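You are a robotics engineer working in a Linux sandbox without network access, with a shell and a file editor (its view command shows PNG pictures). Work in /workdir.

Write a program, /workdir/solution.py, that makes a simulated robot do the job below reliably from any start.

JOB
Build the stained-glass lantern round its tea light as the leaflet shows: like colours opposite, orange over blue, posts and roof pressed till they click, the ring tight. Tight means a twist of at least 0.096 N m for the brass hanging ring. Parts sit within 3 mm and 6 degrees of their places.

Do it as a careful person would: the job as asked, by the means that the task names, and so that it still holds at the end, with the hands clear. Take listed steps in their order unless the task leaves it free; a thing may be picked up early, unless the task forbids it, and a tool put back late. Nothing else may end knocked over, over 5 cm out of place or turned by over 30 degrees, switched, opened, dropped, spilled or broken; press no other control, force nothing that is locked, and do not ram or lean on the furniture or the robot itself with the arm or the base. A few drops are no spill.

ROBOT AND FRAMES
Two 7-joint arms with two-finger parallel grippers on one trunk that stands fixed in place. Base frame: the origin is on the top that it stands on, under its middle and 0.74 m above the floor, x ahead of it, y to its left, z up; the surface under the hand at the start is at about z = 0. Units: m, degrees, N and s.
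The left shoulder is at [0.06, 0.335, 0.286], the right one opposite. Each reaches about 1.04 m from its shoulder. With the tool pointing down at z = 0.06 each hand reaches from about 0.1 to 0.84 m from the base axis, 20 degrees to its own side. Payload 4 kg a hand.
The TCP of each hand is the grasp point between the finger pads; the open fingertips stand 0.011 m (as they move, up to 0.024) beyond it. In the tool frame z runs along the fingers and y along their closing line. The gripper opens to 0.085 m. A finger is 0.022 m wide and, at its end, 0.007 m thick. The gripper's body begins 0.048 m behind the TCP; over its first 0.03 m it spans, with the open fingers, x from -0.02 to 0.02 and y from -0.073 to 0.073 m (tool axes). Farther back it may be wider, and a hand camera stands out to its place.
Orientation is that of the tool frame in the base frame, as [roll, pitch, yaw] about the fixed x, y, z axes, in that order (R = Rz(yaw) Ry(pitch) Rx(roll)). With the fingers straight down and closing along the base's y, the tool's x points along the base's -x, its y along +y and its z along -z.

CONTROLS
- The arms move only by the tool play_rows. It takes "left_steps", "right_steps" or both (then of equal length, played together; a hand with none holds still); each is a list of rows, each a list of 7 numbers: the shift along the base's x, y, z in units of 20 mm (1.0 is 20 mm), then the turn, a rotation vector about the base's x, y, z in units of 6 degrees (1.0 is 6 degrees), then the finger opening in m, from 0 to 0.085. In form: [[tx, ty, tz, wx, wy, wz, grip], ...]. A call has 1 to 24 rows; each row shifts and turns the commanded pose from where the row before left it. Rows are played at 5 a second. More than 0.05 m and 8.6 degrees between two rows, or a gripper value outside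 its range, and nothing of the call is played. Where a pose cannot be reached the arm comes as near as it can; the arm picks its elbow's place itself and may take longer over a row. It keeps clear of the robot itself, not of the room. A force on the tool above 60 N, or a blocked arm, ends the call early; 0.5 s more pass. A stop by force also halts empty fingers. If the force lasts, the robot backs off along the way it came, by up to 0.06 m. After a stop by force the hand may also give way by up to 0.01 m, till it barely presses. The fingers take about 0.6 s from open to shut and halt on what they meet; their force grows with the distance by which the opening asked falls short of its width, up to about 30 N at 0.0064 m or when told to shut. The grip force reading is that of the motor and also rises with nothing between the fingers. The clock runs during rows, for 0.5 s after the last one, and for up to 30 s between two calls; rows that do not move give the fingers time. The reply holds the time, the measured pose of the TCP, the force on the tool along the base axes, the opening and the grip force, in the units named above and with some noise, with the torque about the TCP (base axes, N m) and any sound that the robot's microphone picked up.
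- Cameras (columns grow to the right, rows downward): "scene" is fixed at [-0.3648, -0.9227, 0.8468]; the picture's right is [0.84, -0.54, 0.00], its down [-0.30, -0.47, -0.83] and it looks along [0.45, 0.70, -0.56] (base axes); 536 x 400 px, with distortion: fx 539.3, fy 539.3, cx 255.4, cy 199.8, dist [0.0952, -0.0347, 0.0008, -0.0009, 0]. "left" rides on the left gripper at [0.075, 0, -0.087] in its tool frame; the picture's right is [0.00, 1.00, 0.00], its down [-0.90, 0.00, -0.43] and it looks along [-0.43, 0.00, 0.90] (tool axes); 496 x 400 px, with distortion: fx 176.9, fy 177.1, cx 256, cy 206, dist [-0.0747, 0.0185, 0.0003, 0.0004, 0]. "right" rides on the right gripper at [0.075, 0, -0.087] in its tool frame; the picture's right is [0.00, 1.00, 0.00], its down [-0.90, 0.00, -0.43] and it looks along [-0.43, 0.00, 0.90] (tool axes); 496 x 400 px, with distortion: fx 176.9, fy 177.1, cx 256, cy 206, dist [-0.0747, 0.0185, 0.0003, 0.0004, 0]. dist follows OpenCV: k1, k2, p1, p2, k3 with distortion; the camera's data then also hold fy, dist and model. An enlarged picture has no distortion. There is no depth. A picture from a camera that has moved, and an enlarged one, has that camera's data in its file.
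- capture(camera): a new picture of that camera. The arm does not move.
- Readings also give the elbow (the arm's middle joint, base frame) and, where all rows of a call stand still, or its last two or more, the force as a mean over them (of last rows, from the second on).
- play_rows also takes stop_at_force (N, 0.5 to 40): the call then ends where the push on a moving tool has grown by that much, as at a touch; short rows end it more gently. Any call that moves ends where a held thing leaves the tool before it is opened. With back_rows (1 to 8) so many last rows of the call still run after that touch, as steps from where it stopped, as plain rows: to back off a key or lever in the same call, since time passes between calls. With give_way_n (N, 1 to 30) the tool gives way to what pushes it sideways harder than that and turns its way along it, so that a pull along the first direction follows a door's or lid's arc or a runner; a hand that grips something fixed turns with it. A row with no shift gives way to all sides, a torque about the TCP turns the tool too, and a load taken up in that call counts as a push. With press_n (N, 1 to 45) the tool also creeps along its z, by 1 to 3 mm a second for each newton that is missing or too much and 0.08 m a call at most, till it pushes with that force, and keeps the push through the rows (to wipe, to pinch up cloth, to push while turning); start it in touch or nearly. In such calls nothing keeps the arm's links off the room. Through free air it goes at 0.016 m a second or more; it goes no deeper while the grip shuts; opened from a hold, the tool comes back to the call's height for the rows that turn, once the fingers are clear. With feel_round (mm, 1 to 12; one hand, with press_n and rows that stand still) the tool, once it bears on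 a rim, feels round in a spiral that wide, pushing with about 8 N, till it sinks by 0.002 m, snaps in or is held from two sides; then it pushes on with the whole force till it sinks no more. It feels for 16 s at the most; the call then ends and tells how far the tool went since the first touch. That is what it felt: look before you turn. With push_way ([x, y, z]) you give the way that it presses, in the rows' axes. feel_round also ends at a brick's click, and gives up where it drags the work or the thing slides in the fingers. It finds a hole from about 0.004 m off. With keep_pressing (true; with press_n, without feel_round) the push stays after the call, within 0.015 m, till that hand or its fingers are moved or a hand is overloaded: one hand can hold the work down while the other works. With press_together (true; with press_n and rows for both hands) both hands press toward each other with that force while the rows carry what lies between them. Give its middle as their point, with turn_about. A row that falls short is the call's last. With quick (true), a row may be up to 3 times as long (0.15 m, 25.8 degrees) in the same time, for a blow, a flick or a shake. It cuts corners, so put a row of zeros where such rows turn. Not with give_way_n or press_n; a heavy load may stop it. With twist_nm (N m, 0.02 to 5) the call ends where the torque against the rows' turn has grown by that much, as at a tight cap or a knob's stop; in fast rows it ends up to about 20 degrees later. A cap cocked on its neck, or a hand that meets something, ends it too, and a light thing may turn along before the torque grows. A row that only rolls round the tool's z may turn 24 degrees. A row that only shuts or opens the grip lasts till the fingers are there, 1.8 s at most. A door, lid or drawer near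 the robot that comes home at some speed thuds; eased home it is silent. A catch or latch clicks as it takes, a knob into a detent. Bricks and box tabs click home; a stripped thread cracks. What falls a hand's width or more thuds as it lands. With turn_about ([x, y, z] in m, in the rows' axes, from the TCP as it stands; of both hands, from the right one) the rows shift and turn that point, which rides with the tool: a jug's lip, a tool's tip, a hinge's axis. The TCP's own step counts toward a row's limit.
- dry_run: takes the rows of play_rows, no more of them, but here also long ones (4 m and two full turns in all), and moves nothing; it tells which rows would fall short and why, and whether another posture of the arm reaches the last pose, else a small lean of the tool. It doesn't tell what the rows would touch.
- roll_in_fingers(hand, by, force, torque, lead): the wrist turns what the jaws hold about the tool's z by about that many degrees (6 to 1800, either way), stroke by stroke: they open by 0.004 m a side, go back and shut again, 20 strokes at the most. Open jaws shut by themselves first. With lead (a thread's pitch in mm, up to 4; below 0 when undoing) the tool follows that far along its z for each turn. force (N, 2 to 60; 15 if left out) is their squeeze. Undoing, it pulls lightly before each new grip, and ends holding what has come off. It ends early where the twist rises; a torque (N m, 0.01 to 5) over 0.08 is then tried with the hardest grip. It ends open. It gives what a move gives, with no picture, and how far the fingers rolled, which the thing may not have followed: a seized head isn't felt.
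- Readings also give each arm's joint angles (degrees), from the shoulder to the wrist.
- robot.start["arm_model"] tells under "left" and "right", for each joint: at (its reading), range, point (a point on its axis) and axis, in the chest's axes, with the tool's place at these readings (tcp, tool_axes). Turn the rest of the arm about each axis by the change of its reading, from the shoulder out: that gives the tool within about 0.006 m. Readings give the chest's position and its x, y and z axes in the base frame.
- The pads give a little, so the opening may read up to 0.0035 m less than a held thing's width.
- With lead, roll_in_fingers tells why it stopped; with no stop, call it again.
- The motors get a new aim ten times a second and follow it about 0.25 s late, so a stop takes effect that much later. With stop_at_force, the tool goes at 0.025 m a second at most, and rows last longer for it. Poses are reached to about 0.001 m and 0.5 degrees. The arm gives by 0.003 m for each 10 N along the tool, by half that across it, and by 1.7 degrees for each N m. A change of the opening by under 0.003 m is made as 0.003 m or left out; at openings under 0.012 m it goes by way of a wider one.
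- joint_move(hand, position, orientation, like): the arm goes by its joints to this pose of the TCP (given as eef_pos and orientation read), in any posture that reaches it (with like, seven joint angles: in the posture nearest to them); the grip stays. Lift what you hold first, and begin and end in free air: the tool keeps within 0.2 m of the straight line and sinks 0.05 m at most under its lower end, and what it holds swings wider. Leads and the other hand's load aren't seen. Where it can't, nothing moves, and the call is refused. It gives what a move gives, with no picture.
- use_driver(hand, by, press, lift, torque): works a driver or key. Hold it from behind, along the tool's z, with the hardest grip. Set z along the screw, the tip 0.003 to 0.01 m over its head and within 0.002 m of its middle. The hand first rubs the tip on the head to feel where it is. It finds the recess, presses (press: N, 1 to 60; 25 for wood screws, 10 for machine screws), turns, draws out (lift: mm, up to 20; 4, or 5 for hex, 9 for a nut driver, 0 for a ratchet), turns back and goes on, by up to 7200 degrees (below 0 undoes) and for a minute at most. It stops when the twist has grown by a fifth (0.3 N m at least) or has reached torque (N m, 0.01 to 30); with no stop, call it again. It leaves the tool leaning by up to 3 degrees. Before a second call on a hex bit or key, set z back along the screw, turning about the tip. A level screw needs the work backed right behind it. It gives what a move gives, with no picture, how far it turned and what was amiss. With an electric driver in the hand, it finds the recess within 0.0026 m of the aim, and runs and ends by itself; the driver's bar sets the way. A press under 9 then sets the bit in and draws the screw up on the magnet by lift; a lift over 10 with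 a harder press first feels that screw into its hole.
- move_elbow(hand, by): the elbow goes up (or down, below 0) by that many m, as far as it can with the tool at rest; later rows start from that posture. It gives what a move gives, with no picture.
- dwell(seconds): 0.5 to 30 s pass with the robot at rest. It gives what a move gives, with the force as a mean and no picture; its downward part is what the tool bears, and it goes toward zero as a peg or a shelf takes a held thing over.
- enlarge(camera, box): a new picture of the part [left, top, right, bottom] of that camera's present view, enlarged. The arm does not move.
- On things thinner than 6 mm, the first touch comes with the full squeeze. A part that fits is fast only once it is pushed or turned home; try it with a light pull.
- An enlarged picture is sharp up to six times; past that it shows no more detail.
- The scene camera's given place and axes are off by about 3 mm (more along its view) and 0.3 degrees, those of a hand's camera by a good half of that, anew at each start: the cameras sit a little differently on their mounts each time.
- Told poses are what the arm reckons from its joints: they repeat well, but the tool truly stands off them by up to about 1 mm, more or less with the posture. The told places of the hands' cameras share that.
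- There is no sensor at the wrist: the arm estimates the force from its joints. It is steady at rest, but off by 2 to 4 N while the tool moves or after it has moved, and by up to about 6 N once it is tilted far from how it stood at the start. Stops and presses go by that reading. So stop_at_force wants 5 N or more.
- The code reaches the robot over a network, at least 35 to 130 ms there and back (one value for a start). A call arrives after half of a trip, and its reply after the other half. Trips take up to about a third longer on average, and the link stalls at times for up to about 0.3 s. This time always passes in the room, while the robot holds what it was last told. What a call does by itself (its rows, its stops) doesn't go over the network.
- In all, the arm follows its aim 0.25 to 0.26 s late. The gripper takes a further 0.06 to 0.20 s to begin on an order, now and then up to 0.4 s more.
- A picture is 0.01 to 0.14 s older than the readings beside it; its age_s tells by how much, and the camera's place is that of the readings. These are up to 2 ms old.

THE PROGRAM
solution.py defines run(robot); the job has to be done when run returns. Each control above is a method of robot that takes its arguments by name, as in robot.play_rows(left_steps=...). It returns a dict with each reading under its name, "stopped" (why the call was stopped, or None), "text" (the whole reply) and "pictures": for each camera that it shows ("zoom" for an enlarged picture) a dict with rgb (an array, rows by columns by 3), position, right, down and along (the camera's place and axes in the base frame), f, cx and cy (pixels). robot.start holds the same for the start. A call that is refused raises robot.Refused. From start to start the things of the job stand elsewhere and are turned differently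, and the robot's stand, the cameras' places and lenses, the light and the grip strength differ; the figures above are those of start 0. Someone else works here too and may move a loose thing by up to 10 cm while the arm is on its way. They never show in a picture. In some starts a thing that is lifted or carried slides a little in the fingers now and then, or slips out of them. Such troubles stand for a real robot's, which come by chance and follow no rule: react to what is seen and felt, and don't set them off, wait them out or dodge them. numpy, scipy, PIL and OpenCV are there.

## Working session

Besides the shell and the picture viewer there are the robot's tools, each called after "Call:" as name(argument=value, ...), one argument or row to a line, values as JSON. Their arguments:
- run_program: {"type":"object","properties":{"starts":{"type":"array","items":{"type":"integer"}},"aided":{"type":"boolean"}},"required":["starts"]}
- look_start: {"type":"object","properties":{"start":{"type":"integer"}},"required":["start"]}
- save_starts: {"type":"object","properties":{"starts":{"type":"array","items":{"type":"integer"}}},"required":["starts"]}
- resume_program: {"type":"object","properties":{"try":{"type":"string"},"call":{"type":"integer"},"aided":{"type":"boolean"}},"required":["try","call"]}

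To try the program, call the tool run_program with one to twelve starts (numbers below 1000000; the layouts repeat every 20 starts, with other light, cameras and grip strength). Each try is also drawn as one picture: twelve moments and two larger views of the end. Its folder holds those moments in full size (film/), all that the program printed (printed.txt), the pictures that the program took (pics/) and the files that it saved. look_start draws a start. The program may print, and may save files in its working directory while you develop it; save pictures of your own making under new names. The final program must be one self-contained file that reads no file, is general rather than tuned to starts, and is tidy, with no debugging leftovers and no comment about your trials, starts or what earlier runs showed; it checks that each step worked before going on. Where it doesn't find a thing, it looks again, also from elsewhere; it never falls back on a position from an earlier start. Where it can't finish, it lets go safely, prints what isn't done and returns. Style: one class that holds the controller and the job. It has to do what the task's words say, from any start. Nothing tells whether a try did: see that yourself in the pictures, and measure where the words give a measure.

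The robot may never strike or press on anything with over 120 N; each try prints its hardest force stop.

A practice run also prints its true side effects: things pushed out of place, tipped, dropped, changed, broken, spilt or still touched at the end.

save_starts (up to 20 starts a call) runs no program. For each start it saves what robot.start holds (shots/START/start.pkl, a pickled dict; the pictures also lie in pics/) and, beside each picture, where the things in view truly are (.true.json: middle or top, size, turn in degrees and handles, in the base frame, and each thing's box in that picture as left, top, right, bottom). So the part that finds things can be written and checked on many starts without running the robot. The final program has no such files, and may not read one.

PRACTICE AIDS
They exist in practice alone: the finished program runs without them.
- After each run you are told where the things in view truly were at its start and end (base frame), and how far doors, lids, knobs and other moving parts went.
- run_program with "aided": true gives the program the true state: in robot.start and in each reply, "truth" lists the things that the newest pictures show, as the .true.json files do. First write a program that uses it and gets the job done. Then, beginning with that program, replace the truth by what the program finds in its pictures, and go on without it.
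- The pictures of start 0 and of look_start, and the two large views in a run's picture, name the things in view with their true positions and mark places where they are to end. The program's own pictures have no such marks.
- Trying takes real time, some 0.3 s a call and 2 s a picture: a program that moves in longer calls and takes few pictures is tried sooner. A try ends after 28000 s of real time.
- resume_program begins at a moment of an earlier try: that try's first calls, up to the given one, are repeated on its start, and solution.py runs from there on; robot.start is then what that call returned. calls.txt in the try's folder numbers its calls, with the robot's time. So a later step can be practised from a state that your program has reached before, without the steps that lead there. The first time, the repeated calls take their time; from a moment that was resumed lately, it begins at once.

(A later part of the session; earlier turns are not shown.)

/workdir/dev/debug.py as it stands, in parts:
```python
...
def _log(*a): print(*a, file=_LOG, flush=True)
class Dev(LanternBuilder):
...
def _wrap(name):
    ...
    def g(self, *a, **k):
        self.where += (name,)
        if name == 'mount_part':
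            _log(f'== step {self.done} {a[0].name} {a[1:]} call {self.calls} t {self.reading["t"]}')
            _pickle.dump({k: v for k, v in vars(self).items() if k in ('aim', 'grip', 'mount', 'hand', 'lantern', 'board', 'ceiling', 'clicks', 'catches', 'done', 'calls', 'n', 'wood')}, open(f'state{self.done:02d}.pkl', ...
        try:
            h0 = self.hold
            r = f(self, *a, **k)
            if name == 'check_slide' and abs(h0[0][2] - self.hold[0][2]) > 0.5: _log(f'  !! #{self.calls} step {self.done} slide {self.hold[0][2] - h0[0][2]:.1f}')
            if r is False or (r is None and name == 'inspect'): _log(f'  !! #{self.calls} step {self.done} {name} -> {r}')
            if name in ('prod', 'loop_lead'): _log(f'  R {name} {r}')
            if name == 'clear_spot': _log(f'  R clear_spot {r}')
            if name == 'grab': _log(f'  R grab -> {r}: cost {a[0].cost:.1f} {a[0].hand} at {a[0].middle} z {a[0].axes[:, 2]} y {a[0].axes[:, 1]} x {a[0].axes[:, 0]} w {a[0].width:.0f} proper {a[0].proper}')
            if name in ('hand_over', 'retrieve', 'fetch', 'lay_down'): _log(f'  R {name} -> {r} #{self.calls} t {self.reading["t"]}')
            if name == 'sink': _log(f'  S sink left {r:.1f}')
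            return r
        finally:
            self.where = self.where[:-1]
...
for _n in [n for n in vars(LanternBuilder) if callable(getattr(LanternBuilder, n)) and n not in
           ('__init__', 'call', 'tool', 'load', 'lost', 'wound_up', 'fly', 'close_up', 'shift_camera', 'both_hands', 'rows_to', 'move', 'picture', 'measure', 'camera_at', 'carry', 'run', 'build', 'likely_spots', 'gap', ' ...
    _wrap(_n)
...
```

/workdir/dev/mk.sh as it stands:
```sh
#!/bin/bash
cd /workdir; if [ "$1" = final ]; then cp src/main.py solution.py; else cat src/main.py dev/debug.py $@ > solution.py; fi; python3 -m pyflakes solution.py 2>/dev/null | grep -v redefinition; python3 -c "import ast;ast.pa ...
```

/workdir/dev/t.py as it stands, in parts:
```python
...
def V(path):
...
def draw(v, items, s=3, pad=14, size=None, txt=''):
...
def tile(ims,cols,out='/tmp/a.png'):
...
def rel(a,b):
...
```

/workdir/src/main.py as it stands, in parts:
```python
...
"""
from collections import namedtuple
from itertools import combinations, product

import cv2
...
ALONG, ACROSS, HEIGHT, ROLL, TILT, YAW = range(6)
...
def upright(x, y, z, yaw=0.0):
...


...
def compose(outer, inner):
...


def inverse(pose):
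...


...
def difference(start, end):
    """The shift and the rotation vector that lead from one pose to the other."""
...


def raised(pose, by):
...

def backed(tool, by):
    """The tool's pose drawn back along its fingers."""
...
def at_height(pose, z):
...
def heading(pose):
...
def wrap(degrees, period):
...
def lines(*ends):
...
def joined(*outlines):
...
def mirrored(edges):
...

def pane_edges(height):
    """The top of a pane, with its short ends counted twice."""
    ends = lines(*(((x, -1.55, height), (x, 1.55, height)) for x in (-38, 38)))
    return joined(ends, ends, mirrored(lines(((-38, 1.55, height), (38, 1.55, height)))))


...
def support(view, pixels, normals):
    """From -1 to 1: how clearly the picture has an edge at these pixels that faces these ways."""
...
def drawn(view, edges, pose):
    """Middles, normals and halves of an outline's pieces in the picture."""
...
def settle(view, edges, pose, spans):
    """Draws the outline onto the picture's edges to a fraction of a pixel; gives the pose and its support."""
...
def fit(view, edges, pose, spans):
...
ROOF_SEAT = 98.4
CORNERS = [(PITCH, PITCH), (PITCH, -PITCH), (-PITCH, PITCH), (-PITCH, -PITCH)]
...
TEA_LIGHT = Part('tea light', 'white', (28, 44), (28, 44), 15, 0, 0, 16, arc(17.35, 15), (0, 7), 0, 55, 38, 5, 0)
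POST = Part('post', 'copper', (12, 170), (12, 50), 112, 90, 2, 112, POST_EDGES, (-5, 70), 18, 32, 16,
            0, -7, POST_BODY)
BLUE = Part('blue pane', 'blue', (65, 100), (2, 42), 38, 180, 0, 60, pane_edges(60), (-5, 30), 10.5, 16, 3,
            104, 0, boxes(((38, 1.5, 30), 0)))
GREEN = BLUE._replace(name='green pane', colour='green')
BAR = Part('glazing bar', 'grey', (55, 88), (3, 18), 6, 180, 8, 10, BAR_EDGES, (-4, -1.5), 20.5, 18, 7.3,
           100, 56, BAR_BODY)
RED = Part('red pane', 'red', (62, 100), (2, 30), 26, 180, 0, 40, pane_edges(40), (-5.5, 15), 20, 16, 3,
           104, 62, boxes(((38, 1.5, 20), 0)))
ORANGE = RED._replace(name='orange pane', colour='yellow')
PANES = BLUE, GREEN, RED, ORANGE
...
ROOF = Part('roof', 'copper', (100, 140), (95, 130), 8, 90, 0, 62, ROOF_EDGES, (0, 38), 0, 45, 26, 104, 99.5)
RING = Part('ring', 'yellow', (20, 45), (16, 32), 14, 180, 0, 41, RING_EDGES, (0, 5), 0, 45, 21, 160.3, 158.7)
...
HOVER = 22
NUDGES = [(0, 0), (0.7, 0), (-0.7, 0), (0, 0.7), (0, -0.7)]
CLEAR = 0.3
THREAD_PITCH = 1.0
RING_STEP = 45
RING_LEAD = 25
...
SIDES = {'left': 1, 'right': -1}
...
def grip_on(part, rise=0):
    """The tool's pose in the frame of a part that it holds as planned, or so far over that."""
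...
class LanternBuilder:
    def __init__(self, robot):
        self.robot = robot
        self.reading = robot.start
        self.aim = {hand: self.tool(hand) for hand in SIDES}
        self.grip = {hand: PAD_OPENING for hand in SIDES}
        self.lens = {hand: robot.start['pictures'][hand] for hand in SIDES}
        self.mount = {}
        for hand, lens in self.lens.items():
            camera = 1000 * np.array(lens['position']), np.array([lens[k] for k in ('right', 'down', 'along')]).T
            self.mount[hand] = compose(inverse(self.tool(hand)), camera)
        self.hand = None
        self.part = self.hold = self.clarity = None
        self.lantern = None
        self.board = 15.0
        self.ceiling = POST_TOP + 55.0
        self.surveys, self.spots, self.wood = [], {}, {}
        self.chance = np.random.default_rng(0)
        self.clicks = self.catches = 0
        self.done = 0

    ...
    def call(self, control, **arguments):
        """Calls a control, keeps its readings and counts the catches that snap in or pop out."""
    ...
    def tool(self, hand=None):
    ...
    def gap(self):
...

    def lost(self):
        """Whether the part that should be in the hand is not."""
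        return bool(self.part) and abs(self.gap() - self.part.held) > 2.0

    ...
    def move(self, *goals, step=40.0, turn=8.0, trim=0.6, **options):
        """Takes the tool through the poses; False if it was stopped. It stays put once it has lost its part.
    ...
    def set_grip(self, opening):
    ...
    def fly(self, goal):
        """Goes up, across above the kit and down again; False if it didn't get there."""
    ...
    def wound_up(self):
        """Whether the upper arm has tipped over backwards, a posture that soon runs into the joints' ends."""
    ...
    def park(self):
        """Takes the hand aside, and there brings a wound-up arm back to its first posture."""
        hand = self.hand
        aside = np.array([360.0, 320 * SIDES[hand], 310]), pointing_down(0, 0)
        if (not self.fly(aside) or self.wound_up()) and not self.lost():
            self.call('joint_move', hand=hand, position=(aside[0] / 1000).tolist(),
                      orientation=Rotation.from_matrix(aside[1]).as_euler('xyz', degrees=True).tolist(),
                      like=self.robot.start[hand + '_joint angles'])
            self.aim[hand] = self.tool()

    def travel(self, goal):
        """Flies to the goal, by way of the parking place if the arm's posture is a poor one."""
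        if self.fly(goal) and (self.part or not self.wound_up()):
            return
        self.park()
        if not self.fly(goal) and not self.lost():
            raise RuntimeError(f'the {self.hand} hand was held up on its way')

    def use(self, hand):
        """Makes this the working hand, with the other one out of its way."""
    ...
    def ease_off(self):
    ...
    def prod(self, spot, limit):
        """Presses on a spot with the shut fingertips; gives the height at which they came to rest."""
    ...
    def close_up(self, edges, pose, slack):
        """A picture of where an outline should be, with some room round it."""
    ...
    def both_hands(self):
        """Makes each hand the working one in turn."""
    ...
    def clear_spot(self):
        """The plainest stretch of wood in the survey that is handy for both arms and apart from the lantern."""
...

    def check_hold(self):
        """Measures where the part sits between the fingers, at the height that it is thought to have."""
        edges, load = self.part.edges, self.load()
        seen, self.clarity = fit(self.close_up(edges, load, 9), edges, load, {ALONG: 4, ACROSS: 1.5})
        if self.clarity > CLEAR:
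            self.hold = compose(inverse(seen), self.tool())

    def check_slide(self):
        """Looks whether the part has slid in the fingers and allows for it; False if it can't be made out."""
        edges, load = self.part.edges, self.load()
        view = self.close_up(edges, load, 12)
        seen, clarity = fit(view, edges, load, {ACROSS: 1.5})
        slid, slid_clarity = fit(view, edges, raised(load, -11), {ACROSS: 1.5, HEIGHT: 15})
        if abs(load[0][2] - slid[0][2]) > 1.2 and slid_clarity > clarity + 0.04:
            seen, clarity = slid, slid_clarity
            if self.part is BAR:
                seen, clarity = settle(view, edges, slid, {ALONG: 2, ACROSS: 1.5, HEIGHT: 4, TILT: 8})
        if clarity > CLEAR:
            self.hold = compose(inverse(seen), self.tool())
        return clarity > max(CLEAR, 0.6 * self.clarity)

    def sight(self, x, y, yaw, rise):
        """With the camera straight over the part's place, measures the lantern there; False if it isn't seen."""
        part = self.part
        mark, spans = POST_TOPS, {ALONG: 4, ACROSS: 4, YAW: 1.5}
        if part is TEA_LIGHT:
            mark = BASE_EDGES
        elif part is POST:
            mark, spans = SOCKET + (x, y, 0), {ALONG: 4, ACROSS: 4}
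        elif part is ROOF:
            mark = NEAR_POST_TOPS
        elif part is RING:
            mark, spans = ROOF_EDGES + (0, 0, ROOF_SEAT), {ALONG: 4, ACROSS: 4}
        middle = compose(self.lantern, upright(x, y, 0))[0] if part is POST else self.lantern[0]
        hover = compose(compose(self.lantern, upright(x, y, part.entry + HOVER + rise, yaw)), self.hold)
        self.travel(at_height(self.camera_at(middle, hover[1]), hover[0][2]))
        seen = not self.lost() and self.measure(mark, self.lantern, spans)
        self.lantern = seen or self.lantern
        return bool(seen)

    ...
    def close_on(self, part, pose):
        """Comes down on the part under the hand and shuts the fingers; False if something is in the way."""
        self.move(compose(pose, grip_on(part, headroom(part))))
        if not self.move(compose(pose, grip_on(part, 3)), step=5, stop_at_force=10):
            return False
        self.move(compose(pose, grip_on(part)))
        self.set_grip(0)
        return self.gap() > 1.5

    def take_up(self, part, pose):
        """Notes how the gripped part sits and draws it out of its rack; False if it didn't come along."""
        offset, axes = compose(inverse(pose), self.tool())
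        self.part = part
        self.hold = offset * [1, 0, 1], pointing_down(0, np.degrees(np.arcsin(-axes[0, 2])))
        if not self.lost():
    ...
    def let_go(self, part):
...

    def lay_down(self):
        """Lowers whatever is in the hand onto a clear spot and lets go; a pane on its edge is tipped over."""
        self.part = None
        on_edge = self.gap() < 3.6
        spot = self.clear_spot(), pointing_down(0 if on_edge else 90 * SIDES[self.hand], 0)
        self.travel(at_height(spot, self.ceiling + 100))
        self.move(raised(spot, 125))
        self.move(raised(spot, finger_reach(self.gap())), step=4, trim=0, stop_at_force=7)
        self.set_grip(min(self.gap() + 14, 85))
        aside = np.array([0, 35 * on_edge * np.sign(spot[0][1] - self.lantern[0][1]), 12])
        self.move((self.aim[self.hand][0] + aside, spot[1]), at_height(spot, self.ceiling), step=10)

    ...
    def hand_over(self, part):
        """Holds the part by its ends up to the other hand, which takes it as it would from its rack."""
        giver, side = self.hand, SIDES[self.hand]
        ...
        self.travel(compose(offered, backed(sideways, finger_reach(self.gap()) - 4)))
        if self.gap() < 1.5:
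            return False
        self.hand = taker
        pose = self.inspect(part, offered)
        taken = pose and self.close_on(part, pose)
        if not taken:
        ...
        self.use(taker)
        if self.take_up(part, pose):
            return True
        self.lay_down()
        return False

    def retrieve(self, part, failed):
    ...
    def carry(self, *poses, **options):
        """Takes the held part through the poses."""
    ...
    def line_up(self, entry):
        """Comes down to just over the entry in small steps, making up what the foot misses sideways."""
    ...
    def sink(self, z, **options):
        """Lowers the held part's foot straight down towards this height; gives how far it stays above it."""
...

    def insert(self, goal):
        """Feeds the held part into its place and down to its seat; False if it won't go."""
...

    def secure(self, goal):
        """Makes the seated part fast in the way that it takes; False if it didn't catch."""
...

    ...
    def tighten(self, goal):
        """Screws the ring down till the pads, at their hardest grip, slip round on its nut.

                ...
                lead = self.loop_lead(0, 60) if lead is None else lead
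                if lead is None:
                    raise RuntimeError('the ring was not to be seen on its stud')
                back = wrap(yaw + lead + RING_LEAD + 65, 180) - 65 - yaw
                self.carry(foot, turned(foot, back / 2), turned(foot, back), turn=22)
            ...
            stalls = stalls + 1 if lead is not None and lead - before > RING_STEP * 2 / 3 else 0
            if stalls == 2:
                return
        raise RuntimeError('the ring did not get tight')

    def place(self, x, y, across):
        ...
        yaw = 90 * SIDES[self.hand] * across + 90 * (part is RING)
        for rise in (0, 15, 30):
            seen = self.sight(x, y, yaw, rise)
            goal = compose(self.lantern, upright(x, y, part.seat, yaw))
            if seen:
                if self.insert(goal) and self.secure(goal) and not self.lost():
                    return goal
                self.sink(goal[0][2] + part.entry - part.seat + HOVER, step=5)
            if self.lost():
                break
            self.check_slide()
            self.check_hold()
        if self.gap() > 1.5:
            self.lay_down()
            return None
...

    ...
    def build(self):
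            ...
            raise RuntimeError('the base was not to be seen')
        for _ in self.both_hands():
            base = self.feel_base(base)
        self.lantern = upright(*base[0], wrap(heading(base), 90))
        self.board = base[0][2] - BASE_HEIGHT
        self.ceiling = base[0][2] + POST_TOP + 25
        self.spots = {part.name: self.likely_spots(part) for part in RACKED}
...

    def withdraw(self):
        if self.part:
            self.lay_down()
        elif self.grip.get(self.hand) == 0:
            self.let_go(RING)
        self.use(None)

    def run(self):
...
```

```bash
cd /workdir; cat > dev/sl3.py <<'EOF'
import sys,time; sys.path.insert(0,'/workdir/dev')
from t import *
P={p.name:p for p in (TEA_LIGHT,POST,BLUE,GREEN,BAR,RED,ORANGE,ROOF,RING)}
ims=[]
for run in sys.argv[1:]:
    print('##',run)
    for g in sorted(glob.glob(run+'/p*_1[78]_check_*.pkl'))[:5]:
        v=V(g[:-4]); part=P[v['part']]
        L=compose(v['tool'],inverse(v['hold']))
        t=time.time()
        if 'hold' in g:
            a,qa=fit(v,part.edges,L,{ALONG:4,ACROSS:1.5,YAW:20 if part is RING else 8}); b,qb=a,qa
        else:
            a,qa=fit(v,part.edges,L,{ACROSS:1.5,YAW:20 if part is RING else 8})
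            b,qb=fit(v,part.edges,raised(L,-11),{ACROSS:1.5,HEIGHT:11,YAW:20 if part is RING else 8})
        t=time.time()-t
        c,qc=settle(v,part.edges,a,{ALONG:3,ACROSS:1.5,HEIGHT:5,YAW:10,TILT:5,ROLL:5})
        print(g[-22:-4],f'old {v["fits"][0][4]:.2f}',rel(L,a).round(1),f'{qa:.2f}',rel(L,b).round(1),f'{qb:.2f}','6dof',rel(L,c).round(1),f'{qc:.2f} {t:.1f}s')
        if part is RING and 'slide' in g and len(ims)<8 and (not ims or ims[-1][0]!=run): ims.append((run,draw(v,[(part.edges,a)],size=(380,380),txt=run[-8:])))
tile([i for _,i in ims],4)
EOF
python3 dev/sl3.py runs/021_start*; head -3 runs/021_start8/calls.txt; sed -n 564,572p runs/021_start8/calls.txt | cut -c1-200; ls runs/021_start8 | grep -v '^p[0-9]' | head -40
```

```text
## runs/021_start10
p115_17_check_hold old 0.44 [-0.5 -0.2  0.  -0.   0.   0.3] 0.43 [-0.5 -0.2  0.  -0.   0.   0.3] 0.43 6dof [ 0.4 -0.3 -0.6 -0.2 -0.6  0.5] 0.52 0.1s
117_17_check_slide old 0.43 [ 0.  -0.   0.   0.   0.   0.3] 0.42 [-0.  -0.  -0.  -0.  -0.   0.3] 0.42 6dof [ 0.8 -0.1 -0.4 -0.2 -0.5  0.6] 0.47 0.1s
p121_18_check_hold old 0.54 [-0.5  0.   0.   0.   0.   0.3] 0.52 [-0.5  0.   0.   0.   0.   0.3] 0.52 6dof [ 2.7 -0.  -4.3 -0.2 -2.1 -0. ] 0.63 0.1s
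123_18_check_slide old 0.23 [ -0.   -0.1   0.   -0.   -0.  -12.4] 0.44 [ -0.   -0.   -0.2  -0.    0.  -13.5] 0.40 6dof [  1.7  -0.   -1.8   0.   -2.5 -13.6] 0.46 0.1s
124_18_check_slide old 0.22 [ -0.   -0.1   0.    0.   -0.  -12.4] 0.44 [ -0.   -0.1  -0.1   0.   -0.  -12.5] 0.43 6dof [  1.7  -0.   -1.8   0.   -2.5 -13.6] 0.45 0.1s
## runs/021_start11
p145_17_check_hold old 0.45 [-0.2 -0.1 -0.   0.   0.  -0.5] 0.45 [-0.2 -0.1 -0.   0.   0.  -0.5] 0.45 6dof [ 0.3 -0.2  0.1 -0.2 -0.6 -0. ] 0.53 0.0s
147_17_check_slide old 0.47 [-0.  -0.   0.  -0.  -0.   0.3] 0.46 [-0.  -0.   0.1  0.   0.   0.2] 0.45 6dof [ 0.2  0.   0.5 -0.1 -0.5 -0.1] 0.48 0.1s
p151_18_check_hold old 0.51 [ 0.3 -0.1  0.  -0.   0.   0.1] 0.50 [ 0.3 -0.1  0.  -0.   0.   0.1] 0.50 6dof [ 1.6 -0.1 -2.9  0.   4.1  0. ] 0.55 0.1s
153_18_check_slide old 0.49 [ 0.   0.   0.  -0.  -0.  -0.3] 0.50 [-0.   0.1 -0.4  0.   0.  -0.2] 0.54 6dof [ 1.3  0.  -2.  -0.1 -0.3 -0.1] 0.55 0.1s
## runs/021_start12
p115_17_check_hold old 0.46 [-0.4 -0.   0.  -0.   0.  -0.2] 0.45 [-0.4 -0.   0.  -0.   0.  -0.2] 0.45 6dof [ 0.7 -0.1 -0.7 -0.1 -0.7 -0.2] 0.51 0.0s
117_17_check_slide old 0.46 [ 0.   0.   0.  -0.   0.  -0.2] 0.46 [-0.  -0.  -0.2 -0.   0.  -0.2] 0.48 6dof [ 0.7 -0.  -0.4 -0.1 -0.5 -0. ] 0.47 0.1s
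p125_18_check_hold old 0.50 [-0.  -0.2  0.   0.  -0.  -0.4] 0.55 [-0.  -0.2  0.   0.  -0.  -0.4] 0.55 6dof [ 2.8  0.1 -3.8  0.5 -1.9 -0.2] 0.59 0.1s
127_18_check_slide old 0.49 [ 0.   0.1  0.  -0.  -0.  -0.7] 0.50 [  0.    0.  -10.5   0.   -0.   -0.3] 0.30 6dof [ 1.5  0.3 -0.9  0.4 -4.1 -0.7] 0.54 0.1s
## runs/021_start13
p119_17_check_hold old 0.49 [-0.3 -0.2  0.   0.  -0.  -0.4] 0.49 [-0.3 -0.2  0.   0.  -0.  -0.4] 0.49 6dof [ 0.1 -0.3 -0.2 -0.3 -0.4 -0.2] 0.53 0.0s
121_17_check_slide old 0.48 [ 0.   0.   0.  -0.   0.  -0.5] 0.45 [ 0.  -0.   0.1 -0.   0.  -0.4] 0.44 6dof [ 0.3 -0.  -0.1 -0.2 -0.4 -0.3] 0.51 0.1s
p125_18_check_hold old 0.55 [-0.2 -0.1  0.   0.  -0.  -0.5] 0.56 [-0.2 -0.1  0.   0.  -0.  -0.5] 0.56 6dof [ 2.7 -0.  -4.2  0.  -2.  -0.6] 0.63 0.1s
127_18_check_slide old 0.48 [ 0.  0.  0.  0. -0. -1.] 0.52 [-0.   0.   0.1 -0.   0.  -1. ] 0.52 6dof [ 1.7 -0.1 -1.6 -0.1 -2.9 -1. ] 0.60 0.1s
## runs/021_start2
p115_17_check_hold old 0.49 [-0.4 -0.2  0.   0.   0.   0.1] 0.48 [-0.4 -0.2  0.   0.   0.   0.1] 0.48 6dof [-0.1 -0.1  0.3 -0.  -0.6  0.2] 0.53 0.0s
117_17_check_slide old 0.49 [ 0.  -0.  -0.  -0.   0.   0.2] 0.47 [-0.  -0.  -0.  -0.   0.   0.2] 0.48 6dof [-0.1  0.2  0.6  0.1 -0.4  0.1] 0.50 0.1s
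p121_18_check_hold old 0.55 [-0.3  0.   0.  -0.   0.  -0.4] 0.54 [-0.3  0.   0.  -0.   0.  -0.4] 0.54 6dof [ 3.1  0.1 -4.4  0.2 -2.2  0.1] 0.64 0.1s
123_18_check_slide old 0.52 [ 0.   0.1 -0.  -0.   0.  -0.4] 0.51 [ 0.   0.1  0.  -0.   0.  -0.4] 0.51 6dof [ 2.2  0.  -2.1  0.  -3.1 -0.3] 0.60 0.1s
## runs/021_start7
p115_17_check_hold old 0.43 [-0.5 -0.   0.   0.  -0.  -0. ] 0.43 [-0.5 -0.   0.   0.  -0.  -0. ] 0.43 6dof [ 0.3 -0.1 -0.3 -0.1 -0.7  0.1] 0.54 0.0s
117_17_check_slide old 0.47 [ 0.  0.  0.  0.  0. -0.] 0.46 [-0.   0.   0.1 -0.   0.  -0.1] 0.46 6dof [ 0.3  0.   0.2 -0.  -0.4 -0. ] 0.46 0.1s
p121_18_check_hold old 0.59 [-0.1 -0.   0.   0.  -0.  -0. ] 0.59 [-0.1 -0.   0.   0.  -0.  -0. ] 0.59 6dof [ 1.3  0.1 -1.1  0.1 -3.5  0. ] 0.62 0.1s
123_18_check_slide old 0.28 [-0.  -0.   0.  -0.   0.  -7.9] 0.43 [-0.  -0.  -0.1 -0.   0.  -7.9] 0.43 6dof [ 1.5 -0.  -1.4 -0.  -2.7 -8.7] 0.47 0.1s
124_18_check_slide old 0.27 [-0.  -0.   0.   0.   0.  -7.9] 0.44 [ 0.  -0.  -0.1  0.   0.  -7.9] 0.44 6dof [ 1.5 -0.  -1.4 -0.  -2.7 -8.7] 0.47 0.1s
## runs/021_start8
p117_17_check_hold old 0.43 [ 0.2  0.1  0.   0.  -0.   0.3] 0.44 [ 0.2  0.1  0.   0.  -0.   0.3] 0.44 6dof [ 1.  -0.  -0.8  0.1 -0.4  0.4] 0.52 0.1s
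119_17_check_slide old 0.44 [0.  0.1 0.  0.  0.  0.4] 0.42 [-0.   0.1 -0.3  0.   0.   0.3] 0.47 6dof [ 0.6  0.  -0.5  0.  -0.3  0.4] 0.48 0.1s
## runs/021_start9
p115_17_check_hold old 0.46 [-0.5 -0.   0.   0.   0.   0.2] 0.45 [-0.5 -0.   0.   0.   0.   0.2] 0.45 6dof [ 0.1  0.  -0.5  0.  -0.2  0. ] 0.49 0.1s
117_17_check_slide old 0.46 [0.  0.  0.  0.  0.  0.2] 0.45 [-0.   0.   0.   0.  -0.   0.2] 0.47 6dof [ 0.2  0.  -0.1 -0.  -0.1  0.2] 0.47 0.1s
p121_18_check_hold old 0.56 [ 0.1  0.   0.  -0.   0.  -0. ] 0.55 [ 0.1  0.   0.  -0.   0.  -0. ] 0.55 6dof [ 2.5 -0.1 -3.3 -0.4 -2.2 -0.3] 0.60 0.1s
123_18_check_slide old 0.54 [-0.  0. -0.  0.  0.  0.] 0.54 [-0.  -0.  -0.1 -0.  -0.  -0.1] 0.51 6dof [ 1.8 -0.1 -2.1 -0.2 -0.6 -0.3] 0.57 0.1s
1 2.0 s play_rows
2 2.1 s enlarge
3 2.3 s enlarge
564 733.9 s play_rows
565 734.7 s play_rows
566 735.5 s play_rows
567 736.5 s play_rows
568 738.1 s play_rows
569 738.2 s enlarge
570 741.9 s play_rows
calls.txt
film
film.png
log.txt
pics
printed.txt
solution.py
state00.pkl
state01.pkl
state02.pkl
state03.pkl
state04.pkl
state05.pkl
state06.pkl
state07.pkl
state08.pkl
state09.pkl
state10.pkl
state11.pkl
state12.pkl
state13.pkl
state14.pkl
state15.pkl
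state16.pkl
state17.pkl
```

```bash
cd /workdir; grep -nE "#37[4-9] |#38[01] |R grab|R match" runs/021_start11/log.txt | cut -c1-330; grep -hE "R grab" runs/019*/log.txt runs/020*/log.txt | cut -c1-200 | head -40; grep -h "grab/set_grip" runs/019*/log.txt runs/020*/log.txt runs/021*/log.txt | sed 's/J \[.*//' | cut -c1-150 | head -50
```

```text
449:  R match066 q 1.85 at [331.07 128.62  16.49] tilt 89 yaw -0 | truth tall blue pane [0.331, 0.13, 0.017] yaw 0.0 tilt 90
450:    #375 t443.4 fetch/retrieve/grab l n15 tcp [329.  130.5 163. ]  F[-0.7, -1.9, 2.2] Tz 0.02 op 85.2 J [  7  19 -36 119  16  46  37] Ez 686
451:    #376 t448.8 fetch/retrieve/grab l n24 tcp [331.5 127.9  42.7]  F[0.2, 0.3, 1.0] Tz -0.02 op 85.2 J [ 20  34 -22 127  31  24  23] Ez 636
452:    #377 t449.5 fetch/retrieve/grab l n1 tcp [331.9 128.1  37.9]  F[1.6, 0.4, 0.4] Tz -0.02 op 85.2 J [ 20  34 -22 127  32  23  23] Ez 634
453:    #378 t451.9 fetch/retrieve/grab l n9 tcp [331.8 128.   26. ]  F[1.2, 0.2, 2.8] Tz 0.0 op 85.2 J [ 22  36 -20 127  33  21  22] Ez 627
454:    #379 t454.6 fetch/retrieve/grab/set_grip l n1 tcp [329.1 126.   38.9]  F[-0.2, -0.8, 0.0] Tz -0.08 op 0.0 J [ 21  35 -22 126  31  24  23] Ez 633
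455:  !! #379 t454.6 step 6 mount_part/fetch/retrieve/grab/set_grip heard=None clicks=3 stopped=stopped in row 1 (left hand): the force on the tool passed its limit at 60 N (the readings are from after the stop); the commanded pose is now the measured one
456:    #380 t456.0 fetch/retrieve/grab/set_grip l n1 tcp [329.1 126.1  38.6]  F[-1.5, -0.8, 0.9] Tz -0.03 op 85.2 J [ 21  35 -22 126  31  24  23] Ez 633
457:    #381 t458.8 fetch/retrieve/grab l n11 tcp [328.  129.7 239.2]  F[1.8, -0.1, -0.4] Tz -0.09 op 85.2 J [  2  11 -39 111   8  60  45] Ez 700
458:  R grab -> False: cost -1.4 left at [331.07 128.62  16.49] z [ 0.01 -0.01 -1.  ] y [-1.    0.   -0.01] x [-0.   -1.    0.01] w 76 proper True
459:  !! #381 step 6 retrieve -> False
460:  R retrieve -> False #381 t 458.8
468:  R match071 q 1.84 at [297.04 195.9   16.7 ] tilt 89 yaw 169 | truth tall blue pane [0.297, 0.197, 0.017] yaw -11.0 tilt 90
472:  R grab -> None: cost -1.3 left at [297.04 195.9   16.7 ] z [ 0.02 -0.02 -1.  ] y [-0.98  0.2  -0.02] x [-0.2  -0.98  0.02] w 76 proper True
480:  R grab -> True: cost 0.3 left at [297.04 195.9   16.7 ] z [ 0.02 -0.02 -1.  ] y [-0.2  -0.98  0.02] x [ 0.98 -0.2   0.02] w 60 proper False
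498:  R match076 q 1.85 at [325.8   98.71  16.08] tilt 90 yaw 90 | truth tall blue pane [0.326, 0.1, 0.017] yaw -90.0 tilt 90
507:  R grab -> True: cost -1.3 left at [325.8   98.71  16.08] z [ 0.   -0.01 -1.  ] y [-0.   -1.    0.01] x [ 1. -0.  0.] w 76 proper True
  R grab -> True: cost -1.0 left at [ 244.03 -192.6    54.67] z [-0.2  -0.33 -0.92] y [-0.85  0.52  0.  ] x [-0.48 -0.79  0.38] w 16 proper True
  R grab -> True: cost -0.7 left at [325.75  81.48  22.74] z [ 0.   -0.01 -1.  ] y [-1.   -0.01  0.  ] x [ 0.01 -1.    0.01] w 16 proper True
  R grab -> None: cost -1.5 left at [218.18 125.37  22.69] z [ 0. -0. -1.] y [-1.    0.02 -0.  ] x [-0.02 -1.   -0.  ] w 76 proper True
  R grab -> None: cost -1.5 left at [218.18 125.37  22.69] z [ 0. -0. -1.] y [ 1.   -0.02  0.  ] x [0.02 1.   0.  ] w 76 proper True
  R grab -> None: cost 0.0 left at [218.18 125.37  22.69] z [ 0.  0. -1.] y [0.02 1.   0.  ] x [-1.    0.02  0.  ] w 10 proper False
  R grab -> None: cost 0.5 left at [239.13 125.02  22.78] z [ 0.  0. -1.] y [0.02 1.   0.  ] x [-1.    0.02  0.  ] w 10 proper False
  R grab -> None: cost 0.5 right at [197.23 125.71  22.6 ] z [ 0.  0. -1.] y [0.02 1.   0.  ] x [-1.    0.02  0.  ] w 10 proper False
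  R grab -> None: cost 1.7 right at [218.18 125.37  22.69] z [ 0.5  -0.01 -0.87] y [0.02 1.   0.  ] x [-0.87  0.01 -0.5 ] w 10 proper False
  R grab -> None: cost 1.8 left at [218.18 125.37  22.69] z [-0.5   0.01 -0.87] y [0.02 1.   0.  ] x [-0.87  0.01  0.5 ] w 10 proper False
  R grab -> None: cost 1.8 left at [218.18 125.37  22.69] z [ 0.01  0.5  -0.87] y [-1.    0.02 -0.  ] x [-0.01 -0.87 -0.5 ] w 76 proper False
  R grab -> None: cost 1.8 left at [218.18 125.37  22.69] z [ 0.01  0.5  -0.87] y [ 1.   -0.02  0.  ] x [0.01 0.87 0.5 ] w 76 proper False
  R grab -> None: cost 2.3 right at [239.13 125.02  22.78] z [ 0.5  -0.01 -0.87] y [0.02 1.   0.  ] x [-0.87  0.01 -0.5 ] w 10 proper False
  R grab -> None: cost 2.3 left at [239.13 125.02  22.78] z [-0.5   0.01 -0.87] y [0.02 1.   0.  ] x [-0.87  0.01  0.5 ] w 10 proper False
  R grab -> None: cost 2.3 right at [197.23 125.71  22.6 ] z [ 0.5  -0.01 -0.87] y [0.02 1.   0.  ] x [-0.87  0.01 -0.5 ] w 10 proper False
  R grab -> None: cost 2.3 left at [197.23 125.71  22.6 ] z [-0.5   0.01 -0.87] y [0.02 1.   0.  ] x [-0.87  0.01  0.5 ] w 10 proper False
  R grab -> None: cost 3.0 right at [218.18 125.37  22.69] z [-0.   -0.5  -0.87] y [-1.    0.02 -0.  ] x [-0.02 -0.87  0.5 ] w 76 proper False
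  R grab -> None: cost 3.0 right at [218.18 125.37  22.69] z [-0.   -0.5  -0.87] y [ 1.   -0.02  0.  ] x [ 0.02  0.87 -0.5 ] w 76 proper False
  R grab -> True: cost 1.3 left at [ 216.16 -220.36   35.27] z [-0.01  0.   -1.  ] y [-1.    0.01  0.01] x [-0.01 -1.    0.  ] w 76 proper False
  R grab -> True: cost -1.5 left at [327.12  57.71  16.77] z [-0.01 -0.   -1.  ] y [-1.   -0.01  0.01] x [ 0.01 -1.    0.  ] w 76 proper True
  R grab -> True: cost 0.9 left at [ 220.55 -175.34   34.83] z [ 0.01  0.   -1.  ] y [-1.   -0.01 -0.01] x [ 0.01 -1.    0.  ] w 76 proper False
  R grab -> True: cost -1.4 right at [ 349.87 -147.73   16.84] z [-0.01  0.01 -1.  ] y [ 1.   -0.   -0.01] x [0.01 1.   0.01] w 76 proper True
  R grab -> None: cost 0.4 left at [ 271.92 -181.97   32.4 ] z [-0.03 -0.11 -0.99] y [-0.96  0.27  0.  ] x [-0.27 -0.95  0.12] w 16 proper False
  R grab -> None: cost 1.1 left at [ 263.53 -211.38   36.04] z [-0.03 -0.11 -0.99] y [-0.96  0.27  0.  ] x [-0.27 -0.95  0.12] w 16 proper False
  R grab -> None: cost 2.3 right at [ 271.92 -181.97   32.4 ] z [-0.18  0.31 -0.93] y [ 0.95 -0.2  -0.25] x [0.27 0.93 0.26] w 16 proper False
  R grab -> None: cost 2.7 right at [ 263.53 -211.38   36.04] z [-0.18  0.31 -0.93] y [ 0.95 -0.2  -0.25] x [0.27 0.93 0.26] w 16 proper False
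  R grab -> True: cost 3.0 left at [ 272.01 -181.74   34.15] z [ 0.32  0.17 -0.93] y [-0.91  0.32 -0.25] x [-0.25 -0.93 -0.26] w 16 proper False
  R grab -> True: cost 0.1 right at [325.75  76.57  22.95] z [-0.  0. -1.] y [ 1. -0. -0.] x [0. 1. 0.] w 16 proper False
  R grab -> None: cost 0.9 right at [ 278.45 -241.99   27.77] z [-0.   -0.26 -0.97] y [ 1. -0.  0.] x [ 0.    0.97 -0.26] w 16 proper False
  R grab -> None: cost 1.5 left at [ 278.51 -211.19   27.74] z [-0. -0. -1.] y [-1.  0. -0.] x [-0. -1.  0.] w 16 proper False
  R grab -> None: cost 1.7 right at [ 278.39 -272.79   27.8 ] z [-0.   -0.26 -0.97] y [ 1. -0.  0.] x [ 0.    0.97 -0.26] w 16 proper False
  R grab -> None: cost 2.1 right at [ 278.45 -241.99   27.77] z [-0.26  0.25 -0.93] y [ 0.97  0.07 -0.25] x [0.   0.97 0.26] w 16 proper False
  R grab -> True: cost -0.8 right at [ 350.52 -170.06   30.38] z [-0.   -0.08 -1.  ] y [ 1. -0.  0.] x [ 0.    1.   -0.08] w 16 proper True
  R grab -> True: cost -1.3 left at [304.55  88.96  16.15] z [ 0.01 -0.01 -1.  ] y [-0.49 -0.87  0.  ] x [ 0.87 -0.49  0.01] w 76 proper True
  R grab -> None: cost -1.3 left at [275.27 161.63  18.87] z [-0.02  0.01 -1.  ] y [-0.85  0.52  0.03] x [-0.52 -0.85  0.  ] w 76 proper True
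  R grab -> None: cost 0.2 left at [275.27 161.63  18.87] z [ 0.  0. -1.] y [-0.52 -0.85  0.  ] x [ 0.85 -0.52  0.  ] w 10 proper False
  R grab -> None: cost 0.6 left at [257.4  172.55  19.46] z [-0.02  0.01 -1.  ] y [-0.52 -0.85  0.  ] x [ 0.85 -0.52 -0.03] w 10 proper False
  R grab -> True: cost 0.7 left at [293.15 150.71  18.28] z [ 0.  0. -1.] y [-0.52 -0.85  0.  ] x [ 0.85 -0.52  0.  ] w 10 proper False
  R grab -> True: cost -1.2 right at [325.9   90.84  20.45] z [ 0.   -0.03 -1.  ] y [ 0.   -1.    0.03] x [1. 0. 0.] w 76 proper True
  R grab -> None: cost -0.7 right at [246.36 216.8   22.41] z [ 0.03  0.01 -1.  ] y [0.97 0.25 0.03] x [-0.25  0.97  0.  ] w 76 proper True
  R grab -> None: cost 0.8 right at [246.36 216.8   22.41] z [ 0.03  0.01 -1.  ] y [ 0.25 -0.97  0.  ] x [0.97 0.25 0.03] w 10 proper False
    #62 t101.6 retrieve/grab/set_grip l n1 tcp [ 248.8 -187.8   72.9]  F[1.5, 0.7, 2.5] Tz -0.02 op 16.1 
    #97 t183.6 retrieve/grab/set_grip l n1 tcp [326.5  81.8  41.1]  F[0.2, 0.4, 1.9] Tz -0.09 op 16.1 
    #87 t132.2 retrieve/grab/set_grip l n1 tcp [ 213.7 -220.2   43.9]  F[-3.0, -0.2, 4.3] Tz -0.07 op 76.3 
    #114 t189.5 retrieve/grab/set_grip l n1 tcp [327.5  57.6  30.1]  F[-0.5, -0.6, 4.0] Tz 0.0 op 76.3 
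    #151 t285.9 retrieve/grab/set_grip l n1 tcp [ 219.  -176.9   43.9]  F[-2.7, -2.6, 4.4] Tz 0.02 op 76.3 
    #175 t335.9 retrieve/grab/set_grip r n1 tcp [ 350.8 -148.4   29.1]  F[0.5, -0.1, 0.4] Tz 0.29 op 76.3 
    #109 t215.4 retrieve/grab/set_grip l n1 tcp [ 265.4 -187.2   57.6]  F[4.3, 0.6, 2.0] Tz 0.11 op 16.5 
    #134 t269.2 retrieve/grab/set_grip r n1 tcp [325.3  76.2  39.3]  F[1.8, -0.3, 2.3] Tz 0.12 op 16.1 
    #192 t421.1 retrieve/grab/set_grip r n1 tcp [ 350.6 -169.2   46.8]  F[1.5, 0.4, 0.9] Tz -0.11 op 16.1 
    #64 t104.6 retrieve/grab/set_grip l n1 tcp [303.3  90.1  29.4]  F[-1.9, 0.7, 0.2] Tz 0.07 op 76.3 
    #74 t132.6 retrieve/grab/set_grip l n1 tcp [293.2 150.2  39.7]  F[-1.0, 0.7, 0.4] Tz 0.05 op 10.1 
    #129 t234.8 retrieve/grab/set_grip r n1 tcp [327.3  91.2  30.3]  F[-2.0, -0.8, 6.6] Tz -0.06 op 76.3 
    #187 t350.3 retrieve/grab/set_grip r n1 tcp [266.2 223.2  39.8]  F[-1.6, -2.1, 3.2] Tz 0.09 op 7.2 
    #82 t142.7 retrieve/grab/set_grip l n1 tcp [ 256.7 -143.5   41.8]  F[-3.7, -3.8, 17.4] Tz 0.04 op 0.0 
    #83 t144.7 retrieve/grab/set_grip l n1 tcp [ 256.7 -143.3   42.1]  F[-0.3, -0.8, 0.5] Tz 0.0 op 85.1 
    #102 t184.6 retrieve/grab/set_grip l n1 tcp [ 242.5 -142.3   41.6]  F[-4.9, -1.5, 16.5] Tz 0.01 op 0.0 
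    #103 t186.7 retrieve/grab/set_grip l n1 tcp [ 242.7 -142.2   41.3]  F[-0.7, -0.2, 1.1] Tz -0.01 op 85.1 
    #379 t454.6 fetch/retrieve/grab/set_grip l n1 tcp [329.1 126.   38.9]  F[-0.2, -0.8, 0.0] Tz -0.08 op 0.0 
  !! #379 t454.6 step 6 mount_part/fetch/retrieve/grab/set_grip heard=None clicks=3 stopped=stopped in row 1 (left hand): the force on the tool passed
    #380 t456.0 fetch/retrieve/grab/set_grip l n1 tcp [329.1 126.1  38.6]  F[-1.5, -0.8, 0.9] Tz -0.03 op 85.2 
    #401 t501.6 fetch/retrieve/grab/set_grip l n1 tcp [296.9 198.6  34.5]  F[2.1, 1.6, 13.6] Tz -0.09 op 60.0 
    #427 t557.6 fetch/retrieve/grab/set_grip l n1 tcp [326.6  99.6  29.5]  F[1.0, 0.7, 9.9] Tz -0.03 op 76.5 
```

```bash
cd /workdir; cp src/main.py src/main_v4.py; python3 - <<'EOF'
p='src/main.py'; s=open(p).read()
def rep(a,b):
    global s
    assert s.count(a)==1,(s.count(a),a); s=s.replace(a,b)
rep('''from collections import namedtuple
''','''from collections import namedtuple
from contextlib import suppress
''')
rep('''def pane_edges(height):
    """The top of a pane, with its short ends counted twice."""
    ends = lines(*(((x, -1.55, height), (x, 1.55, height)) for x in (-38, 38)))
    return joined(ends, ends, mirrored(lines(((-38, 1.55, height), (38, 1.55, height)))))
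''','''def pane_ends(height):
    return lines(*(((x, -1.55, height), (x, 1.55, height)) for x in (-38, 38)))


def pane_edges(height):
    """The top of a pane, with its short ends counted twice."""
    return joined(*2 * [pane_ends(height)], mirrored(lines(((-38, 1.55, height), (38, 1.55, height)))))
''')
rep('''        self.part = self.hold = self.clarity = None
''','''        self.part = self.hold = self.clarity = self.ends = None
''')
rep('''            self.call('joint_move', hand=hand, position=(aside[0] / 1000).tolist(),
                      orientation=Rotation.from_matrix(aside[1]).as_euler('xyz', degrees=True).tolist(),
                      like=self.robot.start[hand + '_joint angles'])
            self.aim[hand] = self.tool()
''','''            with suppress(self.robot.Refused):
                self.call('joint_move', hand=hand, position=(aside[0] / 1000).tolist(),
                          orientation=Rotation.from_matrix(aside[1]).as_euler('xyz', degrees=True).tolist(),
                          like=self.robot.start[hand + '_joint angles'])
                self.aim[hand] = self.tool()
''')
rep('''        if self.fly(goal) and (self.part or not self.wound_up()):
''','''        if self.fly(goal) and (self.holding() or not self.wound_up()):
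''')
rep('''    def lost(self):
''','''    def holding(self):
        return self.grip[self.hand] == 0 and self.gap() > 1.5

    def lost(self):
''')
a=s.index('    def check_hold(self):'); b=s.index('    def sight(self')
s=s[:a]+'''    def check_hold(self):
        """Measures where the part sits between the fingers, at the height that it is thought to have."""
        part, load = self.part, self.load()
        view = self.close_up(part.edges, load, 9)
        seen, self.clarity = fit(view, part.edges, load, {ALONG: 4, ACROSS: 1.5})
        if self.clarity > CLEAR:
            self.hold = compose(inverse(seen), self.tool())
        if part in PANES:
            self.ends = compose(inverse(self.tool()), settle(view, pane_ends(part.top), self.load(), END_SPANS)[0])

    def pane_unmoved(self):
        """Whether both ends of the held pane are seen where they were when it was gripped.

        The camera sees the pane edge-on, so it can tell that it has slid but not how it now lies."""
        ends, before = pane_ends(self.part.top), compose(self.tool(), self.ends)
        view = self.close_up(self.part.edges, self.load(), 9)
        clarity = support(view, *drawn(view, ends, before)[:2]).reshape(2, -1).mean(1).min()
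        return clarity > 0.07 and np.linalg.norm(settle(view, ends, before, END_SPANS)[0][0] - before[0]) < 0.6

    def check_slide(self):
        """Whether it is known how the part sits in the fingers; allows for a slide or swivel that can be measured."""
        part, load = self.part, self.load()
        if part in PANES:
            return self.pane_unmoved()
        view = self.close_up(part.edges, load, 12)
        seen, clarity = fit(view, part.edges, load, {ACROSS: 1.5})
        swivel = {YAW: 20} if part in (ROOF, RING) else {}
        slid, slid_clarity = fit(view, part.edges, raised(load, -11), {ACROSS: 1.5, HEIGHT: 11, **swivel})
        shift, twist = difference(load, slid)
        if (shift[2] < -1.2 or abs(twist[2]) > 1.5) and slid_clarity > clarity + 0.06:
            seen, clarity = slid, slid_clarity
            if part is BAR:
                seen, clarity = settle(view, part.edges, slid, {ALONG: 2, ACROSS: 1.5, HEIGHT: 4, TILT: 8})
        if clarity > CLEAR:
            self.hold = compose(inverse(seen), self.tool())
        return clarity > max(CLEAR, 0.6 * self.clarity)

'''+s[b:]
rep('''CLEAR = 0.3
''','''CLEAR = 0.3
END_SPANS = {ALONG: 4, HEIGHT: 8}
''')
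rep('''    def lay_down(self):
''','''    def regrip(self):
        """Stands the held pane on a clear spot, where it rights itself between the opened fingers, and takes it anew."""
        part, spot = self.part, upright(*self.clear_spot())
        self.travel(compose(raised(spot, 25), self.hold))
        self.sink(self.board - 1, step=2, stop_at_force=7)
        if not self.lost():
            self.part = None
            self.set_grip(part.opening)
            self.move(*2 * [compose(spot, grip_on(part))], step=5)
            self.set_grip(0)
            self.take_up(part, spot)

    def lay_down(self):
''')
rep('''            self.set_grip(0)
            held = (abs(self.gap() - grasp.width) < max(2, min(grasp.width / 2, 5))
                    and self.move(backed(self.aim[self.hand], 25), step=4, trim=0, stop_at_force=14))
            if not held:
                self.set_grip(opening)
        self.move(above, at_height(above, self.ceiling + 80), step=20)
        return held and self.gap() > 1.5
''','''            self.set_grip(max(grasp.width - 8, 0))
            held = (abs(self.gap() - grasp.width) < max(2, min(grasp.width / 2, 5))
                    and self.move(backed(self.aim[self.hand], 25), step=4, trim=0, stop_at_force=14))
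            self.set_grip(0 if held else opening)
        self.move(above, at_height(above, self.ceiling + 80), step=20)
        return held and self.holding()
''')
rep('''        if self.gap() < 1.5:
            return False
        self.hand = taker
''','''        if not self.holding():
            return False
        self.hand = taker
''')
rep('''        if self.take_up(part, pose):
            return True
        self.lay_down()
        return False
''','''        if not self.take_up(part, pose):
            self.lay_down()
            return False
        if part in PANES:
            self.regrip()
        return True
''')
rep('''        self.set_grip(0)
        return self.gap() > 1.5
''','''        self.set_grip(0)
        return self.holding()
''')
a=s.index('    def insert(self, goal):'); b=s.index('    def secure(self')
s=s[:a]+'''    def insert(self, goal, wary):
        """Feeds the held part into its place and down to its seat; False if it won't go."""
        part = self.part
        entry = raised(goal, part.entry - part.seat)
        for nudge in NUDGES:
            self.carry(raised(entry, HOVER))
            if self.lost() or not self.check_slide() and wary:
                return False
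            self.line_up(compose(entry, upright(*nudge, 0)))
            if self.sink(entry[0][2] - 3, step=1) < 1.5 or part is RING:
                break
        else:
            return False
        start = self.aim[self.hand]
        pushed = part in (POST, ROOF, RING)
        for nudge in NUDGES:
            if any(nudge):
                self.move(at_height((start[0] + goal[1] @ (*nudge, 0), start[1]), self.tool()[0][2] + 2), trim=0)
            if self.sink(goal[0][2] - 2 * pushed, step=4, stop_at_force=8) < 2.5 + pushed or part is RING:
                return True
        return False

'''+s[b:]
rep('''        for rise in (0, 15, 30):
            seen = self.sight(x, y, yaw, rise)
            goal = compose(self.lantern, upright(x, y, part.seat, yaw))
            if seen:
                if self.insert(goal) and self.secure(goal) and not self.lost():
                    return goal
                self.sink(goal[0][2] + part.entry - part.seat + HOVER, step=5)
            if self.lost():
                break
            self.check_slide()
            self.check_hold()
        if self.gap() > 1.5:
''','''        for attempt in range(7 if part in PANES else 3):
            seen = self.sight(x, y, yaw, 15 * (attempt % 3))
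            goal = compose(self.lantern, upright(x, y, part.seat, yaw))
            if seen:
                if self.insert(goal, wary=attempt < 5) and self.secure(goal) and not self.lost():
                    return goal
                self.sink(goal[0][2] + part.entry - part.seat + HOVER, step=5)
            if self.lost():
                break
            if part in PANES:
                self.regrip()
            else:
                self.check_slide()
                self.check_hold()
        if self.holding():
''')
rep('''                if lead is None:
                    raise RuntimeError('the ring was not to be seen on its stud')
''','''                if lead is None:
                    return False
''')
rep('''            if stalls == 2:
                return
        raise RuntimeError('the ring did not get tight')
''','''            if stalls == 2:
                return True
        return False
''')
rep('''        if part is RING:
            self.tighten(goal)
        self.let_go(part)
''','''        fast = part is not RING or self.tighten(goal)
        self.let_go(part)
        if not fast:
            raise RuntimeError('the ring was not seen to get tight')
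''')
rep('''        if self.part:
            self.lay_down()
        elif self.grip.get(self.hand) == 0:
            self.let_go(RING)
        self.use(None)
''','''        for _ in self.both_hands():
            if self.holding():
                self.lay_down()
        self.use(None)
''')
open(p,'w').write(s)
EOF
sed -i "s/'lantern_hull', 'blobs', 'use_nearer', 'has_room')/'lantern_hull', 'blobs', 'use_nearer', 'has_room', 'holding')/" dev/debug.py
python3 - <<'EOF'
p='/workdir/dev/debug.py'; s=open(p).read()
s=s.replace("if name in ('hand_over', 'retrieve', 'fetch', 'lay_down')","if name in ('hand_over', 'retrieve', 'fetch', 'lay_down', 'regrip')")
s=s.replace("""_log(f'  !! #{self.calls} step {self.done} slide {self.hold[0][2] - h0[0][2]:.1f}')""","""_log(f'  !! #{self.calls} step {self.done} slide {self.hold[0][2] - h0[0][2]:.1f}')
            if name == 'check_slide' and abs(heading(h0) - heading(self.hold)) % 360 > 1 and abs(heading(h0) - heading(self.hold)) < 359: _log(f'  !! #{self.calls} step {self.done} swivel {wrap(heading(self.hold) - heading(h0), 360):.1f}')""")
open(p,'w').write(s)
EOF
cat > dev/e14.py <<'EOF'


def run(robot):
    S = _pickle.load(open('/workdir/runs/021_start8/state17.pkl', 'rb'))
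    d = Dev.__new__(Dev); d.robot = robot; d.reading = dict(robot.start); d.__dict__.update(S)
    d.hand = 'right'; d.part = None; d.grip = {'left': 30, 'right': 0}; d.aim = {h: d.tool(h) for h in SIDES}
    d.clicks = 4; d.catches = 5; d.ceiling = 215
    def show(tag):
        print(tag, 'clicks', d.clicks, 'tcp', d.tool()[0], 'F', d.reading['right_wrist_force'], d.reading.get('heard'))
    show('start')
    for i in range(11):
        d.move(raised(d.aim['right'], -1.3), trim=0); show('press')
        if d.clicks == 5 or d.reading['right_wrist_force'][2] > 40: break
    d.ease_off(); d.let_go(ROOF); show('free')
    for x, y in CORNERS:
        if d.clicks == 5: break
        h = d.prod(compose(d.lantern, upright(x * 50 / 42, y * 50 / 42, ROOF_SEAT + 10)), 30); show(f'prod {x} {y} {h:.1f}')
EOF
dev/mk.sh dev/e14.py
```

```text
(no output)
```

```bash
cd /workdir; python3 - <<'EOF'
import pickle
b=open('runs/021_start8/state17.pkl','rb').read()
s=open('dev/e14.py').read().replace("_pickle.load(open('/workdir/runs/021_start8/state17.pkl', 'rb'))","_pickle.loads("+repr(b)+")").replace("ROOF_SEAT + 10","ROOF_SEAT + 18")
open('/tmp/e14.py','w').write(s)
EOF
dev/mk.sh /tmp/e14.py
```

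```text
(no output)
```

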